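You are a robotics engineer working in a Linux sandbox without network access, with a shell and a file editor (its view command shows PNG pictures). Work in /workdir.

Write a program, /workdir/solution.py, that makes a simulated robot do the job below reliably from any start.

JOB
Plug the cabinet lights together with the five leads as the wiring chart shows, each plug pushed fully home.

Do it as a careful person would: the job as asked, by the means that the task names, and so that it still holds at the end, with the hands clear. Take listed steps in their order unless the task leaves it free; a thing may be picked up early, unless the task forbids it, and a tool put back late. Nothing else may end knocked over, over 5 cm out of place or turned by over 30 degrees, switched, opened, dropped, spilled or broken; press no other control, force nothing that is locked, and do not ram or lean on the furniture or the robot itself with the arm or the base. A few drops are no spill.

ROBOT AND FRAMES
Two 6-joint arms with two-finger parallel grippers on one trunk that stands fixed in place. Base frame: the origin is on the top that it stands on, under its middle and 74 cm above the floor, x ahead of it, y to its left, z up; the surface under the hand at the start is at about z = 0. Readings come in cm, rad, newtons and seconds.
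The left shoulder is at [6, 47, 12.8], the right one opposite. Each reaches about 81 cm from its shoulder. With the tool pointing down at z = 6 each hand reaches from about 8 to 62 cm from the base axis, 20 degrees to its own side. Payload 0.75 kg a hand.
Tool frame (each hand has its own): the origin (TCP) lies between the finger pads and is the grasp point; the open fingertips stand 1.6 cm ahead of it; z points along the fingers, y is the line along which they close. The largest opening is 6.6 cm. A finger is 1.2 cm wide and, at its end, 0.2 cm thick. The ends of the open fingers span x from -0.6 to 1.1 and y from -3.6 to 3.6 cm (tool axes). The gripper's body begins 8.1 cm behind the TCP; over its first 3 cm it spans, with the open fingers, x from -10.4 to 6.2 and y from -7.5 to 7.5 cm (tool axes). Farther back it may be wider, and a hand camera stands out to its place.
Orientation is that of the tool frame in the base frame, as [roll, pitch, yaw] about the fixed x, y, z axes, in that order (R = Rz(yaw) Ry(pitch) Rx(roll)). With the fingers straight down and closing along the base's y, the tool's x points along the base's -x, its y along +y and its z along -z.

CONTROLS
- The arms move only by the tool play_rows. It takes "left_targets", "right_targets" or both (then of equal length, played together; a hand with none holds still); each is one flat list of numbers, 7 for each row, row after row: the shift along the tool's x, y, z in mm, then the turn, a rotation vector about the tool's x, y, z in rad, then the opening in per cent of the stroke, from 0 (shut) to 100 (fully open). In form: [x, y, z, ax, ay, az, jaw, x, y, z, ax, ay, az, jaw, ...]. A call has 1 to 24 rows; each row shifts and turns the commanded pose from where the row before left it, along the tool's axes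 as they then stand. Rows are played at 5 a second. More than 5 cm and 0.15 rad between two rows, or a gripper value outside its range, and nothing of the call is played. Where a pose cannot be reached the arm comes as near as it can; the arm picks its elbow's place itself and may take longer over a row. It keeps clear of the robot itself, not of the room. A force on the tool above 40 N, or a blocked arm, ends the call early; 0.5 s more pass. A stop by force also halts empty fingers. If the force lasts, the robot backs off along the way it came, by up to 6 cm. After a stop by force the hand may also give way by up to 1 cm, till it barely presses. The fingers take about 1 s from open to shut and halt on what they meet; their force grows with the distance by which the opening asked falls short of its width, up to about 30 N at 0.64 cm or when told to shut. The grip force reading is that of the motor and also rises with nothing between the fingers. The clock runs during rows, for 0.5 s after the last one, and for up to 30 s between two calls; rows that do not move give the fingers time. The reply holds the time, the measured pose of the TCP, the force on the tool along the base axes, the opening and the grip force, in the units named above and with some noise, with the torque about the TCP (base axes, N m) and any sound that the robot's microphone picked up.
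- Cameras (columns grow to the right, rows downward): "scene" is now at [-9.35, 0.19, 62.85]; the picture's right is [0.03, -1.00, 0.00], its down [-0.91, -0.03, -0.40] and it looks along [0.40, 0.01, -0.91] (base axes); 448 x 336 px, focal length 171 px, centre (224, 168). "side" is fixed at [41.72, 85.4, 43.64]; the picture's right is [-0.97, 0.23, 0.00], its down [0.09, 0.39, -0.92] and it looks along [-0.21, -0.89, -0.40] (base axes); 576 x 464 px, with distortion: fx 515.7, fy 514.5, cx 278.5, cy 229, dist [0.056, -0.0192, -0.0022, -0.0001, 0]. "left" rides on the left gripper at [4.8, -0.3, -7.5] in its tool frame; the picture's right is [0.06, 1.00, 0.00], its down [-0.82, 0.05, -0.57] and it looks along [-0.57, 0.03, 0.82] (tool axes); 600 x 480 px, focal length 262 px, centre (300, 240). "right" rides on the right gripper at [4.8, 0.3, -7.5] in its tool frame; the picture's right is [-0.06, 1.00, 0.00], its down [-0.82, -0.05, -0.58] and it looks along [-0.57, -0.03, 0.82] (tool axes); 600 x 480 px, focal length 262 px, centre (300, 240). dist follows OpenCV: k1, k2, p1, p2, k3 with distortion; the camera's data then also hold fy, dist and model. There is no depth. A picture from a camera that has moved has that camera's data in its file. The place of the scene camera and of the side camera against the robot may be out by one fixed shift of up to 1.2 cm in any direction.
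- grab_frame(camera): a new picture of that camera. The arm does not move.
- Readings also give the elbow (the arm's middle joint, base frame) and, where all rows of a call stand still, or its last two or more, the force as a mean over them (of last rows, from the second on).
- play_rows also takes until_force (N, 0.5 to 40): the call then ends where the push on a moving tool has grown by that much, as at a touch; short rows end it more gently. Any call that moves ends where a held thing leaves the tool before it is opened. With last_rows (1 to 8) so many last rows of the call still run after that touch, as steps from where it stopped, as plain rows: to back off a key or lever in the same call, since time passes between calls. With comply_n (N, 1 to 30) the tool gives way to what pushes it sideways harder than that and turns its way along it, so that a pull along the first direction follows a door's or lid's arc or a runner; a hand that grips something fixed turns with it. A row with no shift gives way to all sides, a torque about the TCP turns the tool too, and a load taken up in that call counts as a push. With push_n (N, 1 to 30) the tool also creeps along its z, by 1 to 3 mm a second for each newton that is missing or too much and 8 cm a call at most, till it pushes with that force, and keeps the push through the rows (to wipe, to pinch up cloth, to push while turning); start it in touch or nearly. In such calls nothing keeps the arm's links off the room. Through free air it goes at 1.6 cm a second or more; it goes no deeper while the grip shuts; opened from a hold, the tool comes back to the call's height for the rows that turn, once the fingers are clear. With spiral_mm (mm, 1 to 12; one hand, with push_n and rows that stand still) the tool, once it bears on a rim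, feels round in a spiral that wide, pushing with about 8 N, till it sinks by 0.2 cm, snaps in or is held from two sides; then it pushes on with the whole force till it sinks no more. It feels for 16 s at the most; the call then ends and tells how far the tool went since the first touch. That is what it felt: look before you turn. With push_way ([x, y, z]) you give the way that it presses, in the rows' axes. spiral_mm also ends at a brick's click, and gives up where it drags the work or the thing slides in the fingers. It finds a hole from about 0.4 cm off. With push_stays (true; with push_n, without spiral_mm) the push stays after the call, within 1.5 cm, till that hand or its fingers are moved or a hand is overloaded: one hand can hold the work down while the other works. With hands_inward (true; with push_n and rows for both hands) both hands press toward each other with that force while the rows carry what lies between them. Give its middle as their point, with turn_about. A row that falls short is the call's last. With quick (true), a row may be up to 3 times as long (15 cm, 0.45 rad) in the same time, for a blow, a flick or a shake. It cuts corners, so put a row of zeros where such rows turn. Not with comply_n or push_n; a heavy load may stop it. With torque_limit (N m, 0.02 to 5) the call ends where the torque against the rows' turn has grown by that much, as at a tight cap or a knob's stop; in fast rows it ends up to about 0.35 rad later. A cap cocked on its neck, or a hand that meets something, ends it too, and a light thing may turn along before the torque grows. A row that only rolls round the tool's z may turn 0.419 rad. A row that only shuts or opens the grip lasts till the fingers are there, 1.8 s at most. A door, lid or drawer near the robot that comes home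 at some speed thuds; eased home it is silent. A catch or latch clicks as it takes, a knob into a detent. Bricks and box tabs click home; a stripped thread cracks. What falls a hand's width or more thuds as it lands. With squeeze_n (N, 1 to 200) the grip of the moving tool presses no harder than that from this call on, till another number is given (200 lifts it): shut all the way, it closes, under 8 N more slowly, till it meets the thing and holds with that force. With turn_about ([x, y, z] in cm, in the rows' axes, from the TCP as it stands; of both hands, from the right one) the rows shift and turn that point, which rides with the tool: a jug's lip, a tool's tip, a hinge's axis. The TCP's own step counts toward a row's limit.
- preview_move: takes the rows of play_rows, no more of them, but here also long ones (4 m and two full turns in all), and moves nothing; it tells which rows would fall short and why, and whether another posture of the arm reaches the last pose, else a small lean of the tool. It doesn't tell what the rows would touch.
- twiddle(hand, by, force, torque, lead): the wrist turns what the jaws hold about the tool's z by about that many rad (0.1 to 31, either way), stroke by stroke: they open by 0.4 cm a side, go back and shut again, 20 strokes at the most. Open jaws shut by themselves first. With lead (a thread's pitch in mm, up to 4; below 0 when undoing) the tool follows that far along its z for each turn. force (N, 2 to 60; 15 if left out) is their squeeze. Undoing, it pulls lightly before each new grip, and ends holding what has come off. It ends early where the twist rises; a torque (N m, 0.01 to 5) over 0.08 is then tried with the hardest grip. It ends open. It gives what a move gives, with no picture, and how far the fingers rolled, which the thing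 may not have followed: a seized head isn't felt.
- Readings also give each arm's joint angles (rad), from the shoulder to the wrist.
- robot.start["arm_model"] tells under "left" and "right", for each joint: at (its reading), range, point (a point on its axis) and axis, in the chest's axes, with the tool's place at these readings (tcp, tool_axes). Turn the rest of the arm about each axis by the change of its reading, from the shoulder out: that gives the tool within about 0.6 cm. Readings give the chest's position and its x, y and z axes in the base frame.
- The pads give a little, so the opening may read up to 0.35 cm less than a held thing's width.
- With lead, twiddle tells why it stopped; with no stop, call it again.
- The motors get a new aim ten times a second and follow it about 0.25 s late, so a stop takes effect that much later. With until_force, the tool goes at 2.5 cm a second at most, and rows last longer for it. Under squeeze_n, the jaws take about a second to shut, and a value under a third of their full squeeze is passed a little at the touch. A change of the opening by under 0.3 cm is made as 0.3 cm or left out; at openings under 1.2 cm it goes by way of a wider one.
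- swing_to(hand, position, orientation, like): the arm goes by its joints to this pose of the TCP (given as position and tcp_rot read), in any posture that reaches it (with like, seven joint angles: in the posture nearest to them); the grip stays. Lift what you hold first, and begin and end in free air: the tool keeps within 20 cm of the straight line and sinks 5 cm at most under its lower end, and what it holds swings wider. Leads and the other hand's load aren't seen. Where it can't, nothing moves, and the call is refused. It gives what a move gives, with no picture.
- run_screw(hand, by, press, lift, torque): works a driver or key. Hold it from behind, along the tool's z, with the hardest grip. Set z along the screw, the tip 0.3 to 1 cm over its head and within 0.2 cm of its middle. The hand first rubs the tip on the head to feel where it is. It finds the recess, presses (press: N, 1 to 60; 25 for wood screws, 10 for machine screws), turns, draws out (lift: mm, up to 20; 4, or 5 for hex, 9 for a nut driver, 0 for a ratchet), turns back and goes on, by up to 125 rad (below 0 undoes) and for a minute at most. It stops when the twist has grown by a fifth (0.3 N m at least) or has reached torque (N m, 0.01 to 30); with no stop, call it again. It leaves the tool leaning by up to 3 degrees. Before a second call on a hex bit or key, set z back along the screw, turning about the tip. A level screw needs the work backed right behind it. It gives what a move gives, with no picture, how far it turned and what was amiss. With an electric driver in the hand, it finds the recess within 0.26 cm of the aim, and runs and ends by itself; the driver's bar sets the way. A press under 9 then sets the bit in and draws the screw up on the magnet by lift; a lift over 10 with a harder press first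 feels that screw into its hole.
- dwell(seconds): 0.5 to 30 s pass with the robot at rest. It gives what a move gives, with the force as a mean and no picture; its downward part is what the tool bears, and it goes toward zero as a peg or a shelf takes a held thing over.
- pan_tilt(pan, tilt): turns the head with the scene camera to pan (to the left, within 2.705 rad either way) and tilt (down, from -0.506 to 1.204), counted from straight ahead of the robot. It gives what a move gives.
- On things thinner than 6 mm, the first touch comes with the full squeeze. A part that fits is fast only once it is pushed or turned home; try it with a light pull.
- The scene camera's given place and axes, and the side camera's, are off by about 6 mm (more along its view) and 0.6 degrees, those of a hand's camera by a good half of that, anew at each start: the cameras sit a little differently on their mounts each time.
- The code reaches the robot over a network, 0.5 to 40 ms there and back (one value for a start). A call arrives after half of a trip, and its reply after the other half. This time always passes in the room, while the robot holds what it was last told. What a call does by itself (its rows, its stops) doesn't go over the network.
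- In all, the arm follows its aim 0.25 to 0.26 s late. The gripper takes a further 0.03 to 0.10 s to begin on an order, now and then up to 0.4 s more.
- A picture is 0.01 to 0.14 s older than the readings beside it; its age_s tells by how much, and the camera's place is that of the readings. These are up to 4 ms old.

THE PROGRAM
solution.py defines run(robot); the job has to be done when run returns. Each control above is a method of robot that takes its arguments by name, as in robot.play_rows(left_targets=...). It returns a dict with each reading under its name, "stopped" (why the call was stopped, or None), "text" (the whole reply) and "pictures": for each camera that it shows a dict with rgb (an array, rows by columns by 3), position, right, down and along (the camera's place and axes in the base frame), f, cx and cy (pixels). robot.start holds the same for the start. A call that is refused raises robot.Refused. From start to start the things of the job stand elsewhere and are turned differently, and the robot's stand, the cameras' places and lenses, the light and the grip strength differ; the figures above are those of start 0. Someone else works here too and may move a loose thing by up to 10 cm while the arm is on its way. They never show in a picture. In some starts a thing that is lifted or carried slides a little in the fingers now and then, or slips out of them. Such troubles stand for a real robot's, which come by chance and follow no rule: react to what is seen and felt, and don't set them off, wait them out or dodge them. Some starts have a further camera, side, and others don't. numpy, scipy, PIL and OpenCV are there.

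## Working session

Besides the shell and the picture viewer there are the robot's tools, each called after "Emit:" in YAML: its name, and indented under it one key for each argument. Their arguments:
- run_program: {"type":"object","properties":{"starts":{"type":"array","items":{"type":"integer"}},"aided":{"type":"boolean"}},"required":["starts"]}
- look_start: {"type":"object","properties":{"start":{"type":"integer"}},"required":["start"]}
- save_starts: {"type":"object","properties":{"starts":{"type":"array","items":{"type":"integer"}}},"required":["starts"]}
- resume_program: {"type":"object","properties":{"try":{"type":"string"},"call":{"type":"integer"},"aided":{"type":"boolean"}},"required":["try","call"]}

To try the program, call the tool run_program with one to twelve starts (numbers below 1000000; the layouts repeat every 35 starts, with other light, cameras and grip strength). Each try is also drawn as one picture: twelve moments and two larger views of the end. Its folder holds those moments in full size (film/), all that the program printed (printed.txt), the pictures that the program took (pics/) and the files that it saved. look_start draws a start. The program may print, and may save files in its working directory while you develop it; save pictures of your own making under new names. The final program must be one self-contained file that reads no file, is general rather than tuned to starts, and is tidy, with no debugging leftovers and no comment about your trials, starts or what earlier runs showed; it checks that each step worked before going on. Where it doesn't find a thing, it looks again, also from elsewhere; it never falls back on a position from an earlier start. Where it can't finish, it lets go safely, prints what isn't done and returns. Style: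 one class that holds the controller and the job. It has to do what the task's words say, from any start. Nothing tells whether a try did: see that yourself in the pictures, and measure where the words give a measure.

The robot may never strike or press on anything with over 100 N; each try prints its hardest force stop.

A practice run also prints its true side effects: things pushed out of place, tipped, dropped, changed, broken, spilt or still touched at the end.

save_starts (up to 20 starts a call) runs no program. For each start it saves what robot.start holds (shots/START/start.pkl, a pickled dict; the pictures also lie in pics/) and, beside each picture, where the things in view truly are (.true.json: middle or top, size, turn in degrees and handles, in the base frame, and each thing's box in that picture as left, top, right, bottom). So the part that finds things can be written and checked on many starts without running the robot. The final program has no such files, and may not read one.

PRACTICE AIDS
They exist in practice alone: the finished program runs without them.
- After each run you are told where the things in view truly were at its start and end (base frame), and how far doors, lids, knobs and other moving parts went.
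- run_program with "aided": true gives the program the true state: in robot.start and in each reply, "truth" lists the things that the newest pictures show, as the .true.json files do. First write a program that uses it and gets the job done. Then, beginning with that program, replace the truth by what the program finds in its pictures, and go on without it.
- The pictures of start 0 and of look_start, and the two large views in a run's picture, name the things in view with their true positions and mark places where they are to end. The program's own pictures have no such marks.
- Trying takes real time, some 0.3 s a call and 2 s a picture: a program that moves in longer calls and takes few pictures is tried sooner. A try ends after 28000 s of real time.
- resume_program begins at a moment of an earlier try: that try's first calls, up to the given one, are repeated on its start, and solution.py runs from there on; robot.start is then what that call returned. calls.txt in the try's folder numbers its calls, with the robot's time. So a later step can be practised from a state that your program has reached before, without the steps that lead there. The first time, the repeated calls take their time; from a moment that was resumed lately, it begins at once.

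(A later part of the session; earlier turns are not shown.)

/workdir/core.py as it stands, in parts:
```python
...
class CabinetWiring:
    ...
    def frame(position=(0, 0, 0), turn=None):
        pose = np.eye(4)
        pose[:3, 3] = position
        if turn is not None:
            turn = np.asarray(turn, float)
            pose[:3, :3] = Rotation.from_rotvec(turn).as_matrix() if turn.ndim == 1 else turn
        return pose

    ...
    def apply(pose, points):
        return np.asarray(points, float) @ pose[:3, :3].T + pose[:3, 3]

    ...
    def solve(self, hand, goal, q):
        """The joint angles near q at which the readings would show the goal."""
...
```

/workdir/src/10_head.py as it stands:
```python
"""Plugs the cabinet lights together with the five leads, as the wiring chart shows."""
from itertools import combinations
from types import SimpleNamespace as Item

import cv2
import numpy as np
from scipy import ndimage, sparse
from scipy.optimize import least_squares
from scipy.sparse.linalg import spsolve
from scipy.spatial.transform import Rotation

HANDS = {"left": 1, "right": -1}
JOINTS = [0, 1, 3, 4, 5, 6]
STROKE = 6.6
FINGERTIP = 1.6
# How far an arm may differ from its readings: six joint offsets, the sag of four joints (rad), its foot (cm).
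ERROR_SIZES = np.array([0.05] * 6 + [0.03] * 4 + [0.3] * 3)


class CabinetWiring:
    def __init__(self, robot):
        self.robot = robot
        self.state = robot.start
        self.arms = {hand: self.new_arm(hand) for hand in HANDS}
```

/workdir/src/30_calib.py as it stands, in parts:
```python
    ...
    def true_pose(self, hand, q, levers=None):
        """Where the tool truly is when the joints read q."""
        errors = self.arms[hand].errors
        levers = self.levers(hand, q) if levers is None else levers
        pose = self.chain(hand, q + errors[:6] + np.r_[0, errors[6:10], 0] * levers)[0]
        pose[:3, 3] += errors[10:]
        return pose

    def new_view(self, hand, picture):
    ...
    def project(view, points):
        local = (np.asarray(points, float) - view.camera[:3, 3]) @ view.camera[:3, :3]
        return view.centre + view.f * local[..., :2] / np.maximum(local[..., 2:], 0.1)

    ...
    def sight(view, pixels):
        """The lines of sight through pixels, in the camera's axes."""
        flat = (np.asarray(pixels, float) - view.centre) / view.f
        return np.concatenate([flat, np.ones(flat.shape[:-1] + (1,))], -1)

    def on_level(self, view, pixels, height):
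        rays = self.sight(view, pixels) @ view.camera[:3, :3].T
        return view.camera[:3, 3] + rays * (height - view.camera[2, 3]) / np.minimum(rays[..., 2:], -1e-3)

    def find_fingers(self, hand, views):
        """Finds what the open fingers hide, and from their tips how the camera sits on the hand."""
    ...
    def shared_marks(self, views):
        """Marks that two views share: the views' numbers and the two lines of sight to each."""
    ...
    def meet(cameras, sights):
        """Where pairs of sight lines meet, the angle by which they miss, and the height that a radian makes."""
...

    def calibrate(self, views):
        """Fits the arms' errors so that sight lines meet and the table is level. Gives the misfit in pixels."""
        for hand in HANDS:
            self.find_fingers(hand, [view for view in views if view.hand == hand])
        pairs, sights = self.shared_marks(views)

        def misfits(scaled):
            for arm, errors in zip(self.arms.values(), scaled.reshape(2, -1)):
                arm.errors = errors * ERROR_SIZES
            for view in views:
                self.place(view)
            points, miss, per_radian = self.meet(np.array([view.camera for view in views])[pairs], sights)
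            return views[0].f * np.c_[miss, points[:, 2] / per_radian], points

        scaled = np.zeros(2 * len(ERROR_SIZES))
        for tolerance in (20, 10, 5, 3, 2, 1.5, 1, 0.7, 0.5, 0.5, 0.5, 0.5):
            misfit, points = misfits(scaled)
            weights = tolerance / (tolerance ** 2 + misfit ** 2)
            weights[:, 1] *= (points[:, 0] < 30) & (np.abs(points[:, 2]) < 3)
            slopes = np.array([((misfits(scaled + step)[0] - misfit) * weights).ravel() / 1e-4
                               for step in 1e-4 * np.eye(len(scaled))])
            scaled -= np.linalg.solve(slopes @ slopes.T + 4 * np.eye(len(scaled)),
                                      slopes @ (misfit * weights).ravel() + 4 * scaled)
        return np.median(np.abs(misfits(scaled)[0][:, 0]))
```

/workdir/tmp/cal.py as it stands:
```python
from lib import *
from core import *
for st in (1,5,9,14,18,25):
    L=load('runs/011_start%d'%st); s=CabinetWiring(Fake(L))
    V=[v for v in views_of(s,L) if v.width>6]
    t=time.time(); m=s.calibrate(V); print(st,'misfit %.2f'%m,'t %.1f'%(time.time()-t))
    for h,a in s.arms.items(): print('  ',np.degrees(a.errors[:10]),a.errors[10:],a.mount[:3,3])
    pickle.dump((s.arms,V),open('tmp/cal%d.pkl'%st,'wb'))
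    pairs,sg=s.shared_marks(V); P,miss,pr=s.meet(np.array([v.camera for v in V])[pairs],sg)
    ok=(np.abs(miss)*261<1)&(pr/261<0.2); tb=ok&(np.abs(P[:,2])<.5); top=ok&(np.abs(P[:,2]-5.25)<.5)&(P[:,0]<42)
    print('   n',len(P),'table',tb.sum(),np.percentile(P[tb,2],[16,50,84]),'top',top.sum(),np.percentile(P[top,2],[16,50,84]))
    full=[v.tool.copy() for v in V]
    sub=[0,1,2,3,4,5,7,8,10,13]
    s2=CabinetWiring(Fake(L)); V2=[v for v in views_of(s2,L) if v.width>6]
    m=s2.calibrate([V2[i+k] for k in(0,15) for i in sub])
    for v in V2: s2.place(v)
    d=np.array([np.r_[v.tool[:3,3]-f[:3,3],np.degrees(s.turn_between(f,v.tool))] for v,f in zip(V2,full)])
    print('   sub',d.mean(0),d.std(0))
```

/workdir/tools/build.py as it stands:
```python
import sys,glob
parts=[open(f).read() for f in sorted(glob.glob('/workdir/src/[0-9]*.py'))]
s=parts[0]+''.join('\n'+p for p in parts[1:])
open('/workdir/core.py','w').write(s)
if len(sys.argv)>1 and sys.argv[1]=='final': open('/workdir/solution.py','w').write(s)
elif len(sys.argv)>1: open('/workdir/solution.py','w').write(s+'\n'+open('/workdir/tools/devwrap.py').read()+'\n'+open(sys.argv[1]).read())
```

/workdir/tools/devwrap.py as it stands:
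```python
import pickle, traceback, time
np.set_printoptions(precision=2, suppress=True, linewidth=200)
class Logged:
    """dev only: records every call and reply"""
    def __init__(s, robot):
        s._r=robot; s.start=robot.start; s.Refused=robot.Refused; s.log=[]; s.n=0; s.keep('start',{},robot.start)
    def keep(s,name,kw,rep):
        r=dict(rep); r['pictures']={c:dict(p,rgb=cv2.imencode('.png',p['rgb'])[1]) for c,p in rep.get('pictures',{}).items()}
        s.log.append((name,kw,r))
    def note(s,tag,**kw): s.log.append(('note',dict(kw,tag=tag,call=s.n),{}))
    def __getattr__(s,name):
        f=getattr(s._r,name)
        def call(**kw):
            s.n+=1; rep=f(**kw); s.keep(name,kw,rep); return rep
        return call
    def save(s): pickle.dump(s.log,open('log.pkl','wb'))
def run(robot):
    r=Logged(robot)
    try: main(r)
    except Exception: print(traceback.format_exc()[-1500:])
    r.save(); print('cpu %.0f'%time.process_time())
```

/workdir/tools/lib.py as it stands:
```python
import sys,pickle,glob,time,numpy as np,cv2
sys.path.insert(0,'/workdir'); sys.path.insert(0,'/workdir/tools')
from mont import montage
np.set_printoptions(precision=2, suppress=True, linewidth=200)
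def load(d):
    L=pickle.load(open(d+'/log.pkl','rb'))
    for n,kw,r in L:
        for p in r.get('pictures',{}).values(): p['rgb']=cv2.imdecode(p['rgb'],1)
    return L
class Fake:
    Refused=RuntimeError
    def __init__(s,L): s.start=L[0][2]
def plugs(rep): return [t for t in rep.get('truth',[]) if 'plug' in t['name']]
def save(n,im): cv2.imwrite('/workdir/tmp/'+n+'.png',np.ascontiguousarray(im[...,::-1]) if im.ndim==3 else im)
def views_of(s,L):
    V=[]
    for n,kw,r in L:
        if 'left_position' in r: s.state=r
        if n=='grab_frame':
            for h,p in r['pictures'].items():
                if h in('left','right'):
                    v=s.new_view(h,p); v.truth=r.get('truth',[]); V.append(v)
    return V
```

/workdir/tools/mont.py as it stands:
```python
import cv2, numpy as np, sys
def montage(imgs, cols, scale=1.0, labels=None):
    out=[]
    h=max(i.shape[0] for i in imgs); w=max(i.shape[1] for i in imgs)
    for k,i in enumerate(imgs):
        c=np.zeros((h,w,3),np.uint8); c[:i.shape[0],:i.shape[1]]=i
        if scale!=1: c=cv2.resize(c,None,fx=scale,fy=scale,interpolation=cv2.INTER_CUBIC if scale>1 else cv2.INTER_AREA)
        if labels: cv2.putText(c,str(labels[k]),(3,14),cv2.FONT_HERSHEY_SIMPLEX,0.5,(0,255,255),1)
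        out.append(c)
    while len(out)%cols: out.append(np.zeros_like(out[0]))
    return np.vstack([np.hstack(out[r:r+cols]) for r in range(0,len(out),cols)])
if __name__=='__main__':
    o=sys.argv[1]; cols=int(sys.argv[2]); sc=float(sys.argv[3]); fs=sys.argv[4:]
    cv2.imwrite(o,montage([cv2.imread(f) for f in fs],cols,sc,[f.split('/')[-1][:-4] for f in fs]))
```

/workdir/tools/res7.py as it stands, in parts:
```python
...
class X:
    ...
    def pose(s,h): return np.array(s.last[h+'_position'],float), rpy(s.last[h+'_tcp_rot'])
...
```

View /workdir/tmp/a.png

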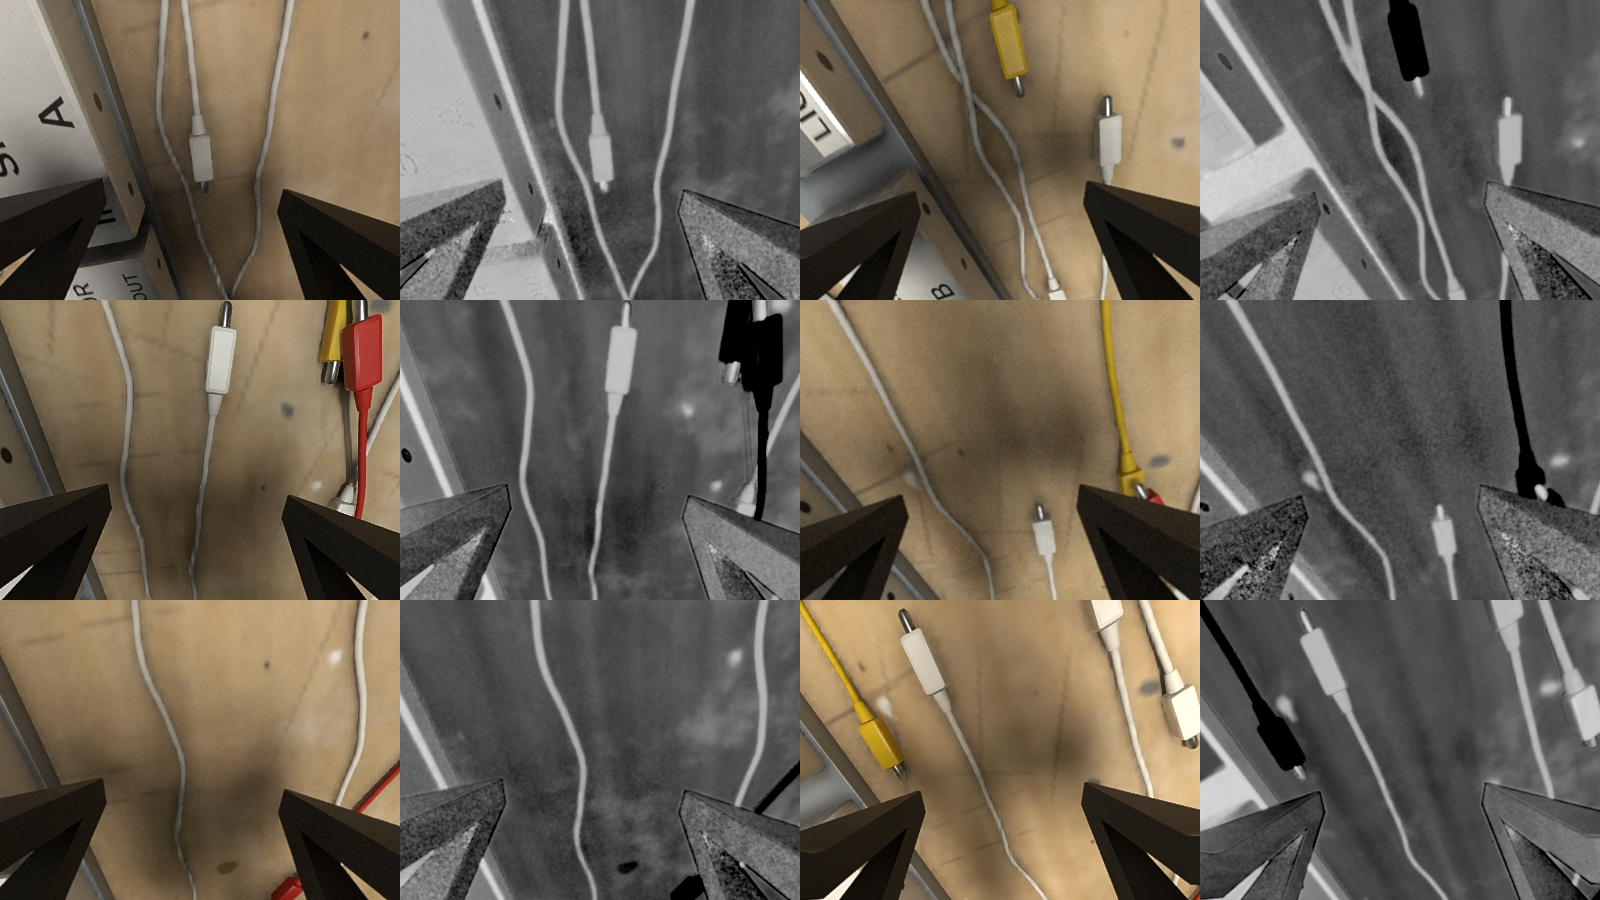

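```bash
cd /workdir; python3 - <<'E'
s=open('/workdir/src/30_calib.py').read()
i=s.index('    def calibrate')
s=s[:i]+'''    def shared_grain(self, views):
        """Like shared_marks, for spots of the bare table, followed between the views as seen from above."""
        flats = []
        for view in views:
            grey = self.flatten(view, np.log(view.rgb.mean(2, dtype=np.float32) + 15), 0)
            detail = cv2.GaussianBlur(grey, (0, 0), 1) - cv2.GaussianBlur(grey, (0, 0), 6)
            bare = (self.tints(view).max(2) < 0.45) & self.arms[view.hand].free & (view.rgb.max(2) > 50)
            bare = (self.flatten(view, np.float32(bare), 0) > 0.99) & (self.coarseness(view) < 0.16)
            flats.append((np.uint8(np.clip(128 + 900 * detail, 0, 255)), ndimage.minimum_filter(bare & (GRID[..., 0] < 28), 25)))
        pairs, sights = [], []
        for i, j in combinations(range(len(views)), 2):
            common = flats[i][1] & flats[j][1]
            if common.sum() < 1000 or np.linalg.norm(views[i].camera[:3, 3] - views[j].camera[:3, 3]) < 4:
                continue
            spots = cv2.goodFeaturesToTrack(flats[i][0], 40, 0.05, 12, mask=np.uint8(common), blockSize=9)
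            if spots is None:
                continue
            moved = cv2.calcOpticalFlowPyrLK(flats[i][0], flats[j][0], spots, None, winSize=(19, 19), maxLevel=1)[0]
            for a, b in zip(spots[:, 0], moved[:, 0]):
                if np.linalg.norm(a - b) > 10:
                    continue
                patches = [cv2.getRectSubPix(flats[k][0], (19, 19), tuple(map(float, at))) for k, at in ((i, a), (j, b))]
                if cv2.matchTemplate(*patches, cv2.TM_CCOEFF_NORMED)[0, 0] > 0.8:
                    pairs.append((i, j))
                    sights.append([self.sight(views[k], self.project(views[k], [*self.from_cells(at), 0]))
                                   for k, at in ((i, a), (j, b))])
        return np.array(pairs, int).reshape(-1, 2), np.array(sights).reshape(-1, 2, 3)

    def fit_errors(self, views, pairs, sights, level, tolerances):
        """Fits the arms' errors so that sight lines meet, those marked as level on the table."""
        def misfits(scaled):
            for arm, errors in zip(self.arms.values(), scaled.reshape(2, -1)):
                arm.errors = errors * ERROR_SIZES
            for view in views:
                self.place(view)
            points, miss, per_radian = self.meet(np.array([view.camera for view in views])[pairs], sights)
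            return views[0].f * np.c_[miss, points[:, 2] / per_radian], points

        scaled = np.concatenate([arm.errors / ERROR_SIZES for arm in self.arms.values()])
        for tolerance in tolerances:
            misfit, points = misfits(scaled)
            weights = tolerance / (tolerance ** 2 + misfit ** 2)
            weights[:, 1] *= level & (points[:, 0] < 30) & (np.abs(points[:, 2]) < 3)
            slopes = np.array([((misfits(scaled + step)[0] - misfit) * weights).ravel() / 1e-4
                               for step in 1e-4 * np.eye(len(scaled))])
            scaled -= np.linalg.solve(slopes @ slopes.T + 4 * np.eye(len(scaled)),
                                      slopes @ (misfit * weights).ravel() + 4 * scaled)
        return np.median(np.abs(misfits(scaled)[0][:, 0]))

    def calibrate(self, views):
        """Learns from the views how the arms differ from their readings. Gives the misfit in pixels."""
        for hand in HANDS:
            own = [view for view in views if view.hand == hand]
            self.find_fingers(hand, own)
            self.find_wood(hand, own)
        pairs, sights = self.shared_marks(views)
        self.fit_errors(views, pairs, sights, np.ones(len(pairs), bool), (20, 10, 5, 3, 2, 1.5, 1, 0.7))
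        more_pairs, more_sights = self.shared_grain(views)
        level = np.arange(len(pairs) + len(more_pairs)) >= (len(pairs) if len(more_pairs) > 50 else 0)
        return self.fit_errors(views, np.r_[pairs, more_pairs], np.r_[sights, more_sights], level, (2, 1, 0.7, 0.5, 0.5))
'''
open('/workdir/src/30_calib.py','w').write(s)
s=open('/workdir/src/10_head.py').read()
s=s.replace('''

class CabinetWiring''','''COLOURS = ("white", "yellow", "red")
# The table seen from above, in cells: GRID[row, column] is the place (x, y) of a cell.
CELL = 0.1
GRID = np.stack(np.meshgrid(np.arange(-8, 48, CELL), np.arange(-60, 60, CELL), indexing="ij"), -1)


class CabinetWiring''')
open('/workdir/src/10_head.py','w').write(s)
E
cat > src/35_maps.py <<'E'
    # ------------------------------------------------------------------ colours and the view from above

    @staticmethod
    def hues(rgb):
        """Green and blue against red, which shadows leave nearly unchanged."""
        logs = np.log(cv2.GaussianBlur(rgb.astype(np.float32), (0, 0), 0.6) + 4)
        return logs[..., 1:] - logs[..., :1]

    def find_wood(self, hand, views):
        samples = []
        for view in views:
            ground = self.on_level(view, np.indices(view.rgb.shape[1::-1]).T, 0)
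            table = (np.abs(ground[..., 0] - 17) < 11) & (np.abs(ground[..., 1]) < 35) & self.arms[hand].free
            samples.append(self.hues(view.rgb)[table][::20])
        self.arms[hand].wood = np.median(np.concatenate(samples), axis=0)

    def tints(self, view):
        """How far each pixel has each lead's colour rather than the table's, from 0 to 1."""
        green, blue = np.moveaxis(self.hues(view.rgb) - self.arms[view.hand].wood, -1, 0)
        lit = np.clip((view.rgb.max(2).astype(np.float32) - 35) / 25, 0, 1)
        red = np.clip((-green - 0.1) / 0.5, 0, 1)
        yellow = np.clip((green - blue - 0.15) / 0.6, 0, 1) * (1 - red)
        white = np.clip((blue - 0.05) / 0.26, 0, 1)
        return np.stack([white * lit, yellow, red], -1)

    @staticmethod
    def from_cells(cells):
        """The places of cells that are given as (column, row)."""
        return GRID[0, 0] + CELL * np.asarray(cells)[..., ::-1]

    @staticmethod
    def sample(chart, places):
        """The values of a chart of the table at places (x, y)."""
        cells = (np.asarray(places)[..., :2] - GRID[0, 0]) / CELL
        return ndimage.map_coordinates(chart, np.moveaxis(cells, -1, 0), order=1)

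    def flatten(self, view, image, height):
        """An image that goes with the view, as seen from above if all of it lay at that height."""
        cells = np.array([[0, CELL, GRID[0, 0, 0]], [CELL, 0, GRID[0, 0, 1]], [0, 0, height]])
        cells[:, 2] -= view.camera[:3, 3]
        lens = np.array([[view.f, 0, view.centre[0]], [0, view.f, view.centre[1]], [0, 0, 1]])
        return cv2.warpPerspective(image, lens @ view.camera[:3, :3].T @ cells, GRID.shape[1::-1],
                                   flags=cv2.INTER_LINEAR | cv2.WARP_INVERSE_MAP)

    @staticmethod
    def coarseness(view):
        """About how much of the table a pixel covers at each cell; large behind the camera."""
        place, along = view.camera[:3, 3].astype(np.float32), view.camera[:3, 2].astype(np.float32)
        x, y = np.float32(GRID[:, :1, 0]) - place[0], np.float32(GRID[:1, :, 1]) - place[1]
        depth = x * along[0] + y * along[1] - place[2] * along[2]
        return np.where(depth > 1, (x * x + y * y + place[2] ** 2) / place[2] / view.f, np.float32(9))
E
python3 tools/build.py; sed -i 's/^    full=/    pp,ss=s.shared_grain(V); P,miss,pr=s.meet(np.array([v.camera for v in V])[pp],ss); print("   grain",len(P),np.percentile(P[:,2],[16,50,84]),np.median(np.abs(miss))*261)\n    full=/' tmp/cal.py; ./py tmp/cal.py
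```

```text
1 misfit 0.18 t 18.1
   [-0.69  0.85 -0.94 -1.35  2.4  -0.18 -0.45  1.11  0.07 -1.83] [ 0.02 -0.18  0.31] [ 5.13 -0.42 -7.34]
   [ 2.13 -0.14 -0.4  -3.45 -2.9  -4.45  0.01  0.51  0.69  0.27] [-0.02  0.18 -0.32] [ 5.17  0.35 -7.43]
   n 9227 table 72 [-0.08  0.02  0.14] top 49 [5.08 5.19 5.25]
   grain 514 [-0.19 -0.01  0.24] 0.519611510181788
   sub [ 0.06 -0.05  0.08 -0.02 -0.02 -0.08] [0.03 0.03 0.03 0.03 0.03 0.04]
5 misfit 0.19 t 15.6
   [-0.11 -0.   -0.35  1.42 -0.83 -5.59 -0.14  0.16  1.03 -0.11] [-0.   -0.04  0.1 ] [ 4.53 -0.   -7.35]
   [-0.24 -1.22  0.75 -0.81  0.17  2.02  0.52 -0.33  0.39  2.41] [ 0.    0.04 -0.06] [ 4.8   0.24 -7.77]
   n 9108 table 33 [-0.08  0.    0.29] top 420 [5.29 5.35 5.48]
   grain 314 [-0.1   0.01  0.13] 0.260261474376562
   sub [ 0.   -0.05 -0.03  0.03 -0.    0.02] [0.03 0.01 0.03 0.02 0.05 0.03]
9 misfit 0.15 t 14.5
   [-0.66  0.42  0.74 -0.48  2.98 -3.97 -0.13 -0.72  1.36  1.23] [ 0.02 -0.17  0.1 ] [ 4.49 -0.5  -7.53]
   [ 1.63  0.36 -0.61 -2.78 -0.4  -4.34  0.    0.74  0.98  0.04] [-0.02  0.17 -0.  ] [ 4.73  0.36 -7.55]
   n 10503 table 114 [-0.14 -0.01  0.13] top 34 [4.97 5.09 5.15]
   grain 468 [-0.2  -0.01  0.2 ] 0.42471777115827325
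   sub [ 0.03  0.05  0.12  0.02 -0.03  0.02] [0.02 0.04 0.02 0.02 0.02 0.05]
14 misfit 0.16 t 18.0
   [-0.51  0.47 -0.17  2.32 -2.89  0.55 -0.11  0.54  1.09  0.28] [ 0.   -0.04  0.32] [ 4.73 -0.2  -7.3 ]
   [ 0.08 -0.27  0.26 -1.45 -1.11  1.97  0.13  0.04  1.84  2.59] [-0.    0.04 -0.23] [ 4.74  0.61 -7.37]
   n 8549 table 49 [-0.24 -0.09  0.16] top 41 [4.94 5.04 5.16]
   grain 231 [-0.24 -0.02  0.18] 0.4883875432729485
   sub [ 0.06  0.01  0.02 -0.01 -0.02 -0.  ] [0.01 0.02 0.01 0.02 0.02 0.03]
18 misfit 0.17 t 14.2
   [-0.88 -0.99  0.58  1.3   0.86  1.44  0.2  -0.76  0.5   1.73] [-0.    0.23 -0.3 ] [ 4.71 -0.5  -7.72]
   [-1.1   0.16 -0.98  4.76 -0.79 -2.81 -0.39  0.63  1.    0.07] [ 0.   -0.23  0.1 ] [ 4.89  0.11 -6.99]
   n 9297 table 184 [-0.01  0.09  0.29] top 57 [5.18 5.33 5.4 ]
   grain 508 [-0.17  0.01  0.23] 0.33898698651431175
   sub [ 0.01  0.07  0.04 -0.05 -0.06  0.04] [0.03 0.02 0.04 0.02 0.03 0.03]
25 misfit 0.19 t 12.2
   [-0.36  0.47 -0.52  2.26 -0.1  -2.73 -0.51  0.17  0.95  1.15] [ 0.    0.02 -0.25] [ 4.53 -0.01 -7.31]
   [ 0.25 -0.5  -0.96 -1.77  1.03  1.2   0.14  1.36  0.92 -0.71] [-0.   -0.02 -0.12] [ 5.02  0.21 -8.2 ]
   n 4584 table 102 [-0.03  0.06  0.2 ] top 47 [5.19 5.23 5.29]
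   grain 470 [-0.22  0.01  0.23] 0.3438477001565248
   sub [ 0.04  0.02  0.07  0.06 -0.03  0.01] [0.02 0.03 0.02 0.02 0.02 0.03]
```

```bash
cd /workdir; python3 - <<'E'
s=open('/workdir/src/30_calib.py').read()
s=s.replace('''        pose[:3, 3] += errors[10:]
        return pose
''','''        pose[:3, 3] += errors[10:13]
        return pose @ self.frame(errors[13:16], errors[16:19])
''')
open('/workdir/src/30_calib.py','w').write(s)
s=open('/workdir/src/10_head.py').read()
s=s.replace('''# How far an arm may differ from its readings: six joint offsets, the sag of four joints (rad), its foot (cm).
ERROR_SIZES = np.array([0.05] * 6 + [0.03] * 4 + [0.3] * 3)''','''# How far an arm may differ from its readings: six joint offsets and the sag of four joints (rad),
# a shift of its foot and of its tool (cm), and a turn of its tool (rad).
ERROR_SIZES = np.array([0.05] * 6 + [0.03] * 4 + [0.3] * 3 + [0.2] * 3 + [0.01] * 3)''')
open('/workdir/src/10_head.py','w').write(s)
E
python3 tools/build.py; sed -i 's/a.errors\[10:\],/a.errors[10:16],np.degrees(a.errors[16:]),/' tmp/cal.py; ./py tmp/cal.py
```

```text
1 misfit 0.14 t 18.6
   [-0.66  0.15 -0.09 -1.55  2.38 -0.11 -0.11  0.12  0.7   0.71] [ 0.02 -0.18  0.29  0.08 -0.11  0.01] [-0.11  0.48  0.  ] [ 5.13 -0.42 -7.34]
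   [ 2.12 -0.13 -0.07 -3.48 -2.88 -4.26  0.08  0.    0.32 -0.04] [-0.02  0.18 -0.26  0.09 -0.04 -0.09] [ 0.01  0.1  -0.17] [ 5.17  0.35 -7.43]
   n 9175 table 82 [-0.06  0.02  0.1 ] top 55 [5.16 5.28 5.33]
   grain 543 [-0.12 -0.    0.13] 0.28656065408734976
   sub [ 0.05 -0.   -0.01 -0.08  0.01 -0.06] [0.02 0.02 0.02 0.04 0.04 0.02]
5 misfit 0.14 t 16.9
   [-0.04 -0.38 -0.15  1.41 -0.85 -5.37  0.01  0.02  0.82  0.09] [-0.    0.04 -0.04 -0.04 -0.02 -0.05] [-0.07  0.07  0.21] [ 4.53 -0.   -7.35]
   [-0.2  -0.22 -0.24 -0.74  0.67  1.96  0.    0.23 -0.6  -0.35] [ 0.   -0.04 -0.21  0.07  0.   -0.13] [-0.42 -0.4   0.08] [ 4.8   0.24 -7.77]
   n 9124 table 38 [-0.04  0.02  0.36] top 440 [5.31 5.34 5.38]
   grain 314 [-0.1  -0.    0.08] 0.221833135642648
   sub [-0.01 -0.05 -0.01 -0.01 -0.04 -0.02] [0.03 0.03 0.02 0.06 0.06 0.04]
9 misfit 0.13 t 14.5
   [-0.66  0.42  0.56 -0.52  3.18 -3.78 -0.11 -0.66 -0.11  0.05] [ 0.02 -0.12  0.09  0.21 -0.04 -0.12] [ 0.07 -0.02  0.15] [ 4.49 -0.5  -7.53]
   [ 1.75  0.14 -0.31 -2.86 -0.37 -4.15  0.1   0.34  0.26  0.31] [-0.02  0.12  0.09  0.13  0.    0.  ] [-0.    0.08 -0.17] [ 4.73  0.36 -7.55]
   n 10506 table 130 [-0.04  0.01  0.08] top 55 [5.14 5.22 5.29]
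   grain 468 [-0.05  0.    0.07] 0.23276732439030193
   sub [-0.01  0.04 -0.   -0.01  0.    0.02] [0.03 0.01 0.02 0.05 0.06 0.01]
14 misfit 0.13 t 15.9
   [-0.42  0.32  0.    2.28 -2.81  0.53 -0.12  0.19  0.13 -0.08] [ 0.   -0.04  0.23  0.12  0.12 -0.03] [ 0.04  0.   -0.02] [ 4.73 -0.2  -7.3 ]
   [ 0.05 -0.03 -0.12 -1.4  -1.    1.91  0.1   0.41 -0.23  0.07] [-0.    0.04 -0.17  0.2   0.03 -0.15] [-0.03 -0.26  0.08] [ 4.74  0.61 -7.37]
   n 8566 table 85 [-0.14 -0.05  0.06] top 40 [5.05 5.18 5.24]
   grain 250 [-0.09 -0.    0.11] 0.2545501197526944
   sub [0.06 0.03 0.   0.02 0.   0.02] [0.03 0.03 0.01 0.02 0.02 0.02]
18 misfit 0.12 t 14.3
   [-0.86 -0.63  0.29  1.34  1.03  1.37  0.02 -0.6  -0.68  0.05] [-0.    0.24 -0.33  0.13  0.06 -0.1 ] [ 0.17 -0.15 -0.05] [ 4.71 -0.5  -7.72]
   [-1.1  -0.41 -0.31  4.69 -0.91 -2.67 -0.06 -0.06 -0.1   0.13] [ 0.   -0.24  0.1   0.16  0.05 -0.03] [ 0.21  0.15 -0.11] [ 4.89  0.11 -6.99]
   n 9282 table 219 [0.   0.11 0.17] top 65 [5.33 5.42 5.45]
   grain 500 [-0.1   0.01  0.16] 0.21326147277436208
   sub [0.02 0.02 0.01 0.01 0.02 0.01] [0.01 0.01 0.02 0.03 0.03 0.01]
25 misfit 0.15 t 11.6
   [-0.47 -0.03  0.05  2.23 -0.23 -2.58 -0.11 -0.34 -0.69  0.06] [ 0.01  0.03 -0.18  0.21 -0.09 -0.12] [-0.29  0.06  0.1 ] [ 4.53 -0.01 -7.31]
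   [ 0.32 -0.43 -0.12 -1.83  0.96  1.15  0.1   0.17  0.97 -0.1 ] [-0.01 -0.03  0.02  0.11 -0.01  0.02] [0.02 0.12 0.05] [ 5.02  0.21 -8.2 ]
   n 4607 table 103 [-0.03  0.06  0.14] top 60 [5.29 5.33 5.37]
   grain 465 [-0.12  0.    0.11] 0.25858103730607324
   sub [-0.01  0.02  0.01  0.02 -0.02  0.01] [0.02 0.02 0.01 0.06 0.06 0.03]
```

```bash
cd /workdir; sed -i 's/\[0.05\] \* 6 + \[0.03\] \* 4/[0.05] * 6 + [0.015] * 4/' src/10_head.py; python3 - <<'E'
s=open('/workdir/src/10_head.py').read()
s=s.replace('''# The table seen from above''','''# The sockets along the rail (cm, to the left), and the pairs of them that the chart joins.
SOCKETS = {"driver OUT": 22.5, "sensor IN": 17, "sensor OUT": 13, "splitter IN": 8, "splitter A": 4,
           "splitter B": 0, "splitter C": -4, "light A": -11, "light B": -19, "light C": -27}
CHART = [("white", "splitter A", "light A"), ("white", "splitter B", "light B"), ("white", "splitter C", "light C"),
         ("yellow", "sensor OUT", "splitter IN"), ("red", "driver OUT", "sensor IN")]
SOCKET_HEIGHT = 3.45
# The table seen from above''')
open('/workdir/src/10_head.py','w').write(s)
E
cat > src/40_rail.py <<'E'
    # ------------------------------------------------------------------ the rail and its sockets

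    def patch(self, view, image, origin, across, down, half, step):
        """The image on a square piece of a plane, and the coordinates of its pixels in that plane."""
        flat = np.stack(np.meshgrid(*[np.arange(-half, half + step / 2, step)] * 2), -1)
        pixels = np.float32(self.project(view, origin + flat[..., :1] * across + flat[..., 1:] * down))
        return cv2.remap(image, pixels, None, cv2.INTER_LINEAR), flat

    def socket(self, name):
        """A socket's mouth; its x axis points into the hole."""
        return self.rail @ self.frame([0, SOCKETS[name], 0])

    def see_hole(self, view, mouth, reach=0.6, free=None):
        """The middle of the dark hole near a socket's mouth as this view shows it, or None."""
        step, axes = 0.04, (mouth[:3, 3], mouth[:3, 1], mouth[:3, 2], reach + 0.6)
        grey, flat = self.patch(view, view.rgb.mean(2, dtype=np.float32) + 5, *axes, step)
        shown = self.patch(view, np.float32(self.arms[view.hand].free if free is None else free), *axes, step)[0] > 0.99
        radius = np.linalg.norm(np.indices((29, 29)) - 14, axis=0) * step
        disc, ring = np.float32(radius < 0.27), np.float32((radius > 0.42) & (radius < 0.57))
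        logs = np.log(np.maximum(grey, 5))
        contrast = cv2.filter2D(logs, -1, ring / ring.sum() - disc / disc.sum())
        contrast[(np.abs(flat).max(2) > reach) | (cv2.filter2D(np.float32(~shown), -1, disc + ring) > 0.5)] = 0
        best = np.unravel_index(contrast.argmax(), contrast.shape)
        if contrast[best] < 0.3:
            return None
        distance = np.linalg.norm(flat - flat[best], axis=2)
        around = np.median(grey[(distance > 0.42) & (distance < 0.57)])
        dark = np.clip((0.85 * around - grey) / (0.3 * around), 0, 1) * (distance < 0.55)
        if not 0.2 < dark.sum() * step ** 2 < 0.65:
            return None
        return self.apply(mouth, [0, *np.tensordot(dark, flat) / dark.sum()])

    def find_rail(self, views):
        """Finds the row of ten holes: first by a vote of all views, then by a fit to each hole seen."""
        votes, counts = np.zeros(GRID.shape[:2], np.float32), np.full(GRID.shape[:2], 0.5, np.float32)
        for view in views:
            grey = self.flatten(view, view.rgb.mean(2, dtype=np.float32) + 5, SOCKET_HEIGHT)
            dark = 1 - (grey + 1) / (cv2.morphologyEx(grey, cv2.MORPH_CLOSE, np.ones((1, 11))) + 1)
            shown = self.flatten(view, np.float32(self.arms[view.hand].free), SOCKET_HEIGHT) > 0.99
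            shown &= GRID[..., 0] - view.camera[0, 3] > 0.3 * view.camera[2, 3]
            shown = ndimage.minimum_filter(shown & (self.coarseness(view) < 0.2), (1, 11))
            votes += np.minimum(dark, 0.5) * shown
            counts += shown
        votes = cv2.GaussianBlur(votes / counts, (0, 0), 1.5)
        along, best = np.array(list(SOCKETS.values())), 0
        for yaw in np.arange(-0.25, 0.25, 0.008):
            total = sum(np.roll(votes, np.rint([y * np.sin(yaw) / CELL, -y * np.cos(yaw) / CELL]).astype(int), (0, 1))
                        for y in along) * (GRID[..., 0] > 24)
            if total.max() > best:
                best, place = total.max(), np.r_[GRID.reshape(-1, 2)[total.argmax()], SOCKET_HEIGHT, yaw]
        for _ in range(2):
            self.rail = self.frame(place[:3], [0, 0, place[3]])
            seen = []
            for view in views:
                for name in SOCKETS:
                    ray = np.linalg.inv(self.socket(name))[:3] @ view.camera[:, 3]
                    if np.linalg.norm(ray) < min(28, -ray[0] / 0.35):
                        hole = self.see_hole(view, self.socket(name))
                        if hole is not None:
                            seen.append((view, name, self.project(view, hole)))
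            if len({name for _, name, _ in seen}) < 8:
                return False

            def misfits(place):
                self.rail = self.frame(place[:3], [0, 0, place[3]])
                return np.concatenate([self.project(view, self.socket(name)[:3, 3]) - pixel for view, name, pixel in seen])

            place = least_squares(misfits, place, loss="soft_l1").x
        self.seen = seen
        return np.median(np.abs(misfits(place))) < 1.5
E
python3 tools/build.py; cat >> tools/lib.py <<'E'
def cal(st):
    from core import CabinetWiring
    L=load('/workdir/runs/011_start%d'%st); s=CabinetWiring(Fake(L))
    s.arms,V=pickle.load(open('/workdir/tmp/cal%d.pkl'%st,'rb'))
    return s,V,L
E
cat > tmp/a.py <<'E'
from lib import *
from core import *
for st in (1,5,9,14,18,25):
    s,V,L=cal(st); t=time.time(); ok=s.find_rail(V)
    print(st,ok,s.rail[:3,3],np.degrees(np.arctan2(s.rail[1,0],s.rail[0,0])).round(1),len(s.seen),'t %.1f'%(time.time()-t))
    E={n:[] for n in SOCKETS}
    for v,n,p in s.seen:
        h=s.see_hole(v,s.socket(n))
        if h is not None: E[n].append(s.apply(np.linalg.inv(s.socket(n)),h)[1:])
    print(np.array([[len(e),*np.median(e,0),*np.std(e,0)] if e else [0]*5 for e in E.values()]).T)
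E
./py tmp/a.py
```

```text
1 True [35.08  0.92  3.44] 0.9 73 t 1.9
[[ 3.    6.    9.    8.    9.   11.    8.    9.    5.    5.  ]
 [ 0.06  0.01 -0.   -0.01 -0.01 -0.01 -0.01  0.    0.03  0.03]
 [ 0.01  0.04  0.03 -0.   -0.01 -0.01 -0.02 -0.02 -0.03 -0.04]
 [ 0.03  0.04  0.03  0.02  0.02  0.01  0.01  0.04  0.04  0.06]
 [ 0.03  0.03  0.06  0.05  0.04  0.03  0.02  0.01  0.02  0.01]]
5 True [30.16 -4.78  3.45] -0.5 42 t 1.2
[[ 3.    5.    4.    6.    6.    6.    4.    4.    2.    2.  ]
 [-0.01 -0.02 -0.01 -0.01 -0.01  0.    0.    0.02  0.03  0.03]
 [ 0.01  0.02  0.01  0.01 -0.    0.   -0.   -0.02 -0.01 -0.01]
 [ 0.02  0.01  0.01  0.01  0.02  0.01  0.01  0.01  0.01  0.02]
 [ 0.01  0.03  0.03  0.02  0.01  0.01  0.01  0.01  0.01  0.01]]
9 True [34.35  0.78  3.38] 0.9 66 t 1.8
[[ 3.    5.    8.    6.    8.   11.    6.    8.    6.    5.  ]
 [ 0.02  0.02  0.02 -0.01 -0.01 -0.   -0.01 -0.01 -0.01 -0.01]
 [ 0.   -0.   -0.02  0.    0.01 -0.   -0.01  0.02  0.03  0.01]
 [ 0.02  0.04  0.03  0.03  0.02  0.02  0.01  0.01  0.03  0.02]
 [ 0.04  0.01  0.03  0.03  0.01  0.03  0.03  0.03  0.04  0.05]]
14 True [35.47  0.23  3.31] -0.5 66 t 1.9
[[ 4.    4.    9.    7.    5.   10.   11.    8.    4.    4.  ]
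 [ 0.01 -0.   -0.02 -0.01 -0.01 -0.   -0.    0.01 -0.    0.02]
 [ 0.03  0.01  0.02  0.01  0.01  0.   -0.   -0.01 -0.02 -0.04]
 [ 0.03  0.04  0.03  0.03  0.03  0.02  0.02  0.03  0.03  0.02]
 [ 0.04  0.01  0.02  0.02  0.02  0.01  0.02  0.02  0.02  0.02]]
18 True [35.2   0.88  3.53] 0.6 60 t 1.8
[[ 3.    5.    9.    7.    6.   10.    6.    8.    1.    5.  ]
 [ 0.02  0.01  0.01  0.01  0.02  0.   -0.01 -0.01 -0.09 -0.05]
 [-0.03 -0.02 -0.02 -0.    0.    0.01 -0.01  0.03  0.06  0.03]
 [ 0.01  0.05  0.04  0.03  0.02  0.01  0.02  0.03  0.    0.06]
 [ 0.    0.02  0.04  0.01  0.02  0.02  0.04  0.04  0.    0.04]]
25 True [34.87 -4.88  3.47] -0.2 59 t 1.7
[[ 3.    9.    7.    5.    9.    7.    5.    7.    3.    4.  ]
 [ 0.01  0.02  0.02  0.03  0.02  0.02  0.01 -0.01 -0.   -0.01]
 [-0.04 -0.03 -0.02 -0.01 -0.    0.01  0.    0.03  0.03  0.03]
 [ 0.09  0.05  0.02  0.03  0.03  0.01  0.01  0.01  0.05  0.04]
 [ 0.06  0.04  0.03  0.03  0.03  0.03  0.04  0.05  0.08  0.08]]
```

```bash
cd /workdir; cat >> src/35_maps.py <<'E'

    def on_rail(self, view, margin=0.0):
        """The pixels of a view that the rail and all behind it take up."""
        hidden = np.zeros(view.rgb.shape[:2], np.uint8)
        plate = [(x, y, z) for x in (-0.35 - margin, 7.5) for y in (-31.2, 31.2) for z in (-3.5, 1.9)]
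        for part in np.linspace(-1, 0.75, 8):
            piece = np.array(plate) * [1, 0.125, 1] + [0, 31.2 * (part + 0.125), 0]
            corners = self.apply(self.rail, piece)
            if np.min((corners - view.camera[:3, 3]) @ view.camera[:3, 2]) > 1:
                cv2.fillConvexPoly(hidden, cv2.convexHull(np.int32(np.rint(self.project(view, corners)))), 1)
        return hidden > 0

    def chart(self, views):
        """The leads' colours seen from above, each cell by the views that show it best, and how well it is seen."""
        tints, total = np.zeros(GRID.shape[:2] + (3,), np.float32), np.full(GRID.shape[:2], 1e-9, np.float32)
        for view in views:
            shown = np.pad(self.arms[view.hand].free & ~self.on_rail(view), 1)
            inside = np.minimum(cv2.distanceTransform(np.uint8(shown), cv2.DIST_L2, 3)[1:-1, 1:-1] / 12, 1)
            steep = view.camera[2, 3] / view.f / self.coarseness(view)
            weight = self.flatten(view, inside, 0.35) ** 2 * steep ** 8 * (steep > 0.3)
            tints += self.flatten(view, self.tints(view), 0.35) * weight[..., None]
            total += weight
        return tints / total[..., None], total > 1e-5
E
python3 tools/build.py; cat >> tools/lib.py <<'E'
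def paint(t,seen=None):
    im=np.uint8(np.clip(t@np.array([[255,255,255],[255,220,0],[255,30,30]]),0,255))
    if seen is not None: im[~seen]=(0,0,70)
    return np.ascontiguousarray(im)
E
cat > tmp/a.py <<'E'
from lib import *
from core import *
ims=[]
for st in (1,5,9,14,18,25):
    s,V,L=cal(st); s.find_rail(V); pickle.dump(s.rail,open('tmp/rail%d.pkl'%st,'wb'))
    t=time.time(); T,seen=s.chart(V[:7]+V[15:22]); print(time.time()-t)
    ims.append(paint(T,seen)[60:480,80:1120][::-1,::-1])
save('a',montage(ims,2,0.9))
E
./py tmp/a.py
```

```text
0.45292139053344727
0.40394043922424316
0.40769267082214355
0.4127984046936035
0.40164899826049805
0.4146726131439209
```

View /workdir/tmp/a.png

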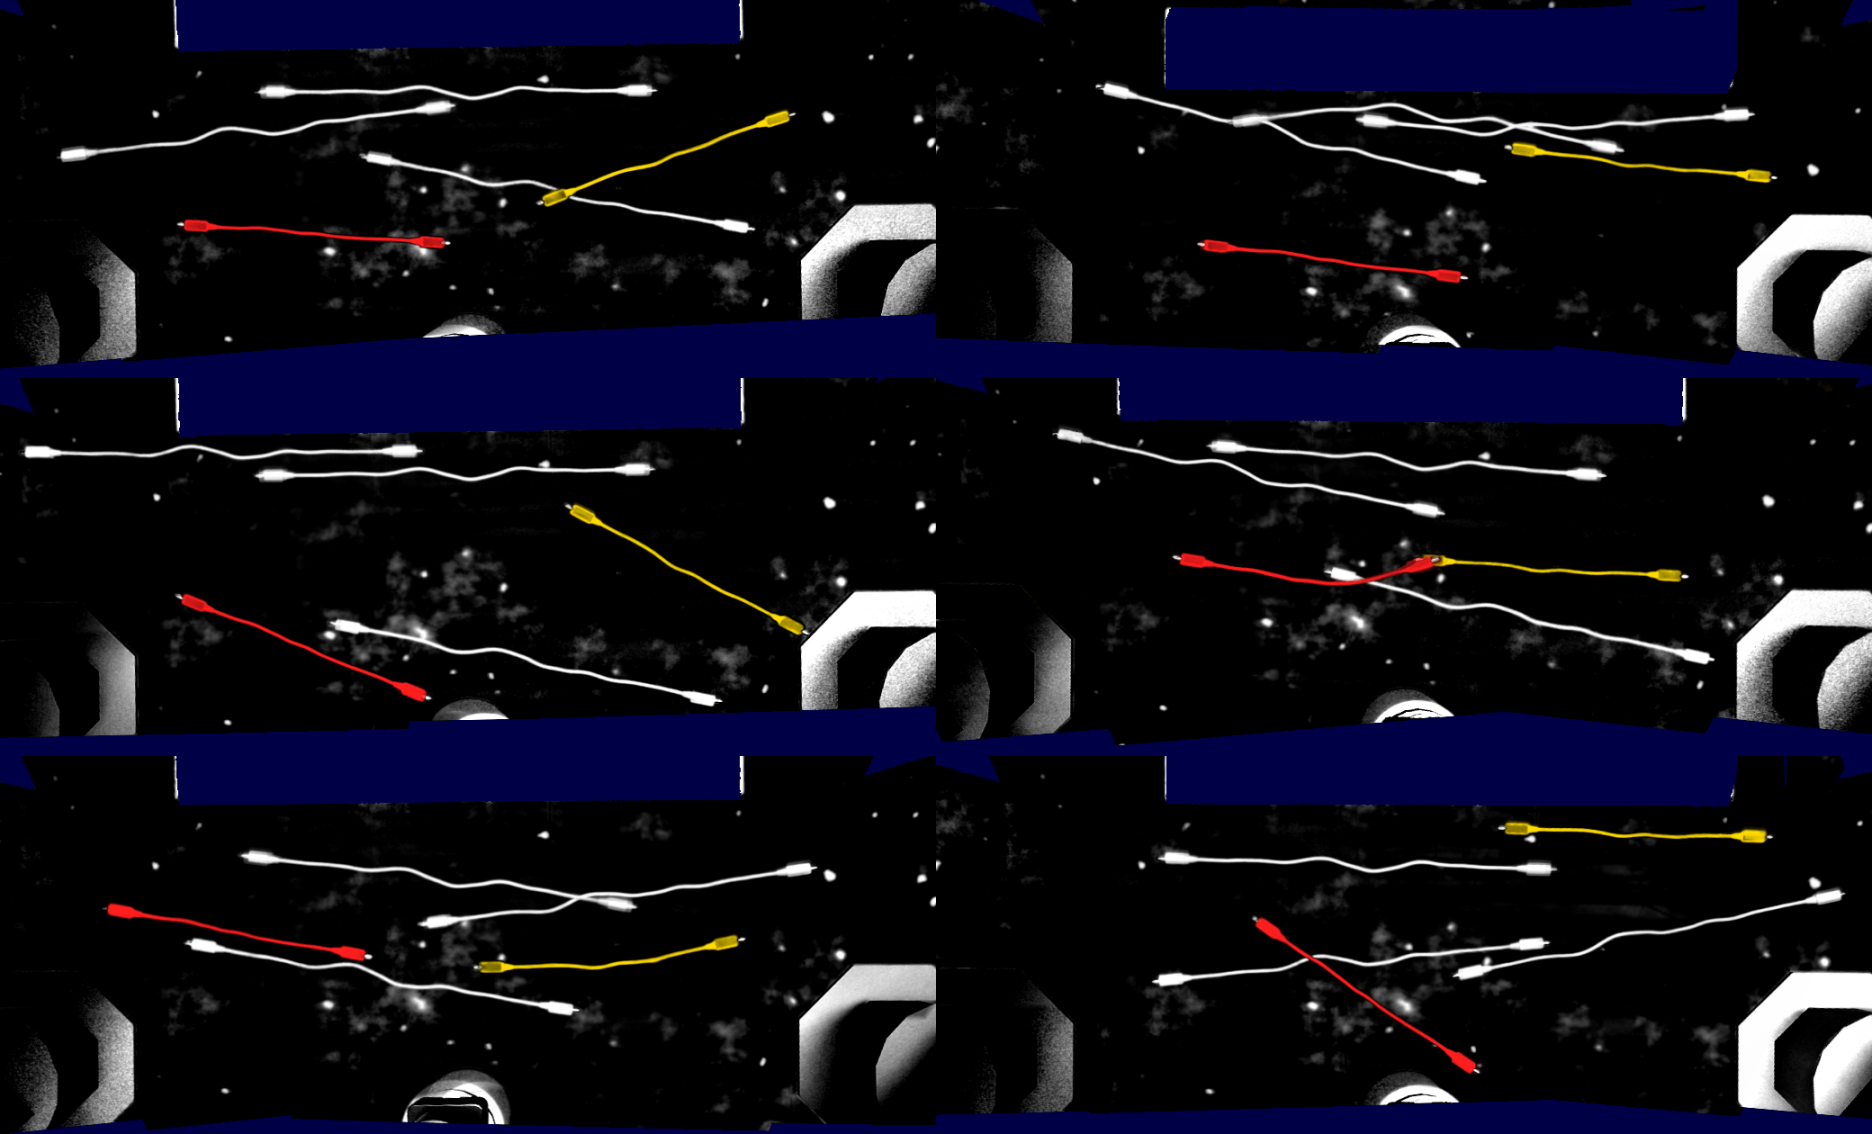

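```bash
cd /workdir
ls runs/007_start0/pics runs/010_start0/pics runs/008_start0/pics | grep -v json | tr '\n' ' '; cat tools/crop.py
```

```text
runs/007_start0/pics: 000_left.png 000_right.png 000_scene.png 000_side.png 007_right.png 012_right.png 014_right.png 016_right.png 019_right.png 024_right.png 025_side.png  runs/008_start0/pics: 026_side.png 030_right.png 032_right.png 034_right.png 036_right.png 038_right.png 041_right.png 043_right.png 045_right.png 047_right.png 049_right.png 052_right.png 054_right.png 056_right.png 058_right.png 060_right.png 063_right.png  runs/010_start0/pics: 027_side.png 035_right.png 037_right.png 039_right.png 041_right.png 044_right.png 046_right.png 048_right.png 050_right.png 052_right.png 055_right.png 057_right.png 059_right.png 061_right.png 063_right.png 066_right.png import sys; sys.path.insert(0,'tools')
from mont import *
o=sys.argv[1]; cols=int(sys.argv[2]); sc=float(sys.argv[3]); x0,x1,y0,y1=map(int,sys.argv[4].split(',')); g=float(sys.argv[5]); fs=sys.argv[6:]
lut=(255*(np.arange(256)/255)**g).astype(np.uint8)
cv2.imwrite(o,montage([lut[cv2.imread(f)[y0:y1,x0:x1]] for f in fs],cols,sc,[f.split('/')[-1][:-4] for f in fs]))
```

```bash
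cd /workdir; p=runs/007_start0/pics; q=runs/010_start0/pics; python3 tools/crop.py tmp/a.png 4 3 235,365,140,290 0.6 $p/012_right.png $p/014_right.png $p/016_right.png $p/019_right.png $p/024_right.png $q/035_right.png $q/046_right.png $q/063_right.png
```

```text
(no output)
```

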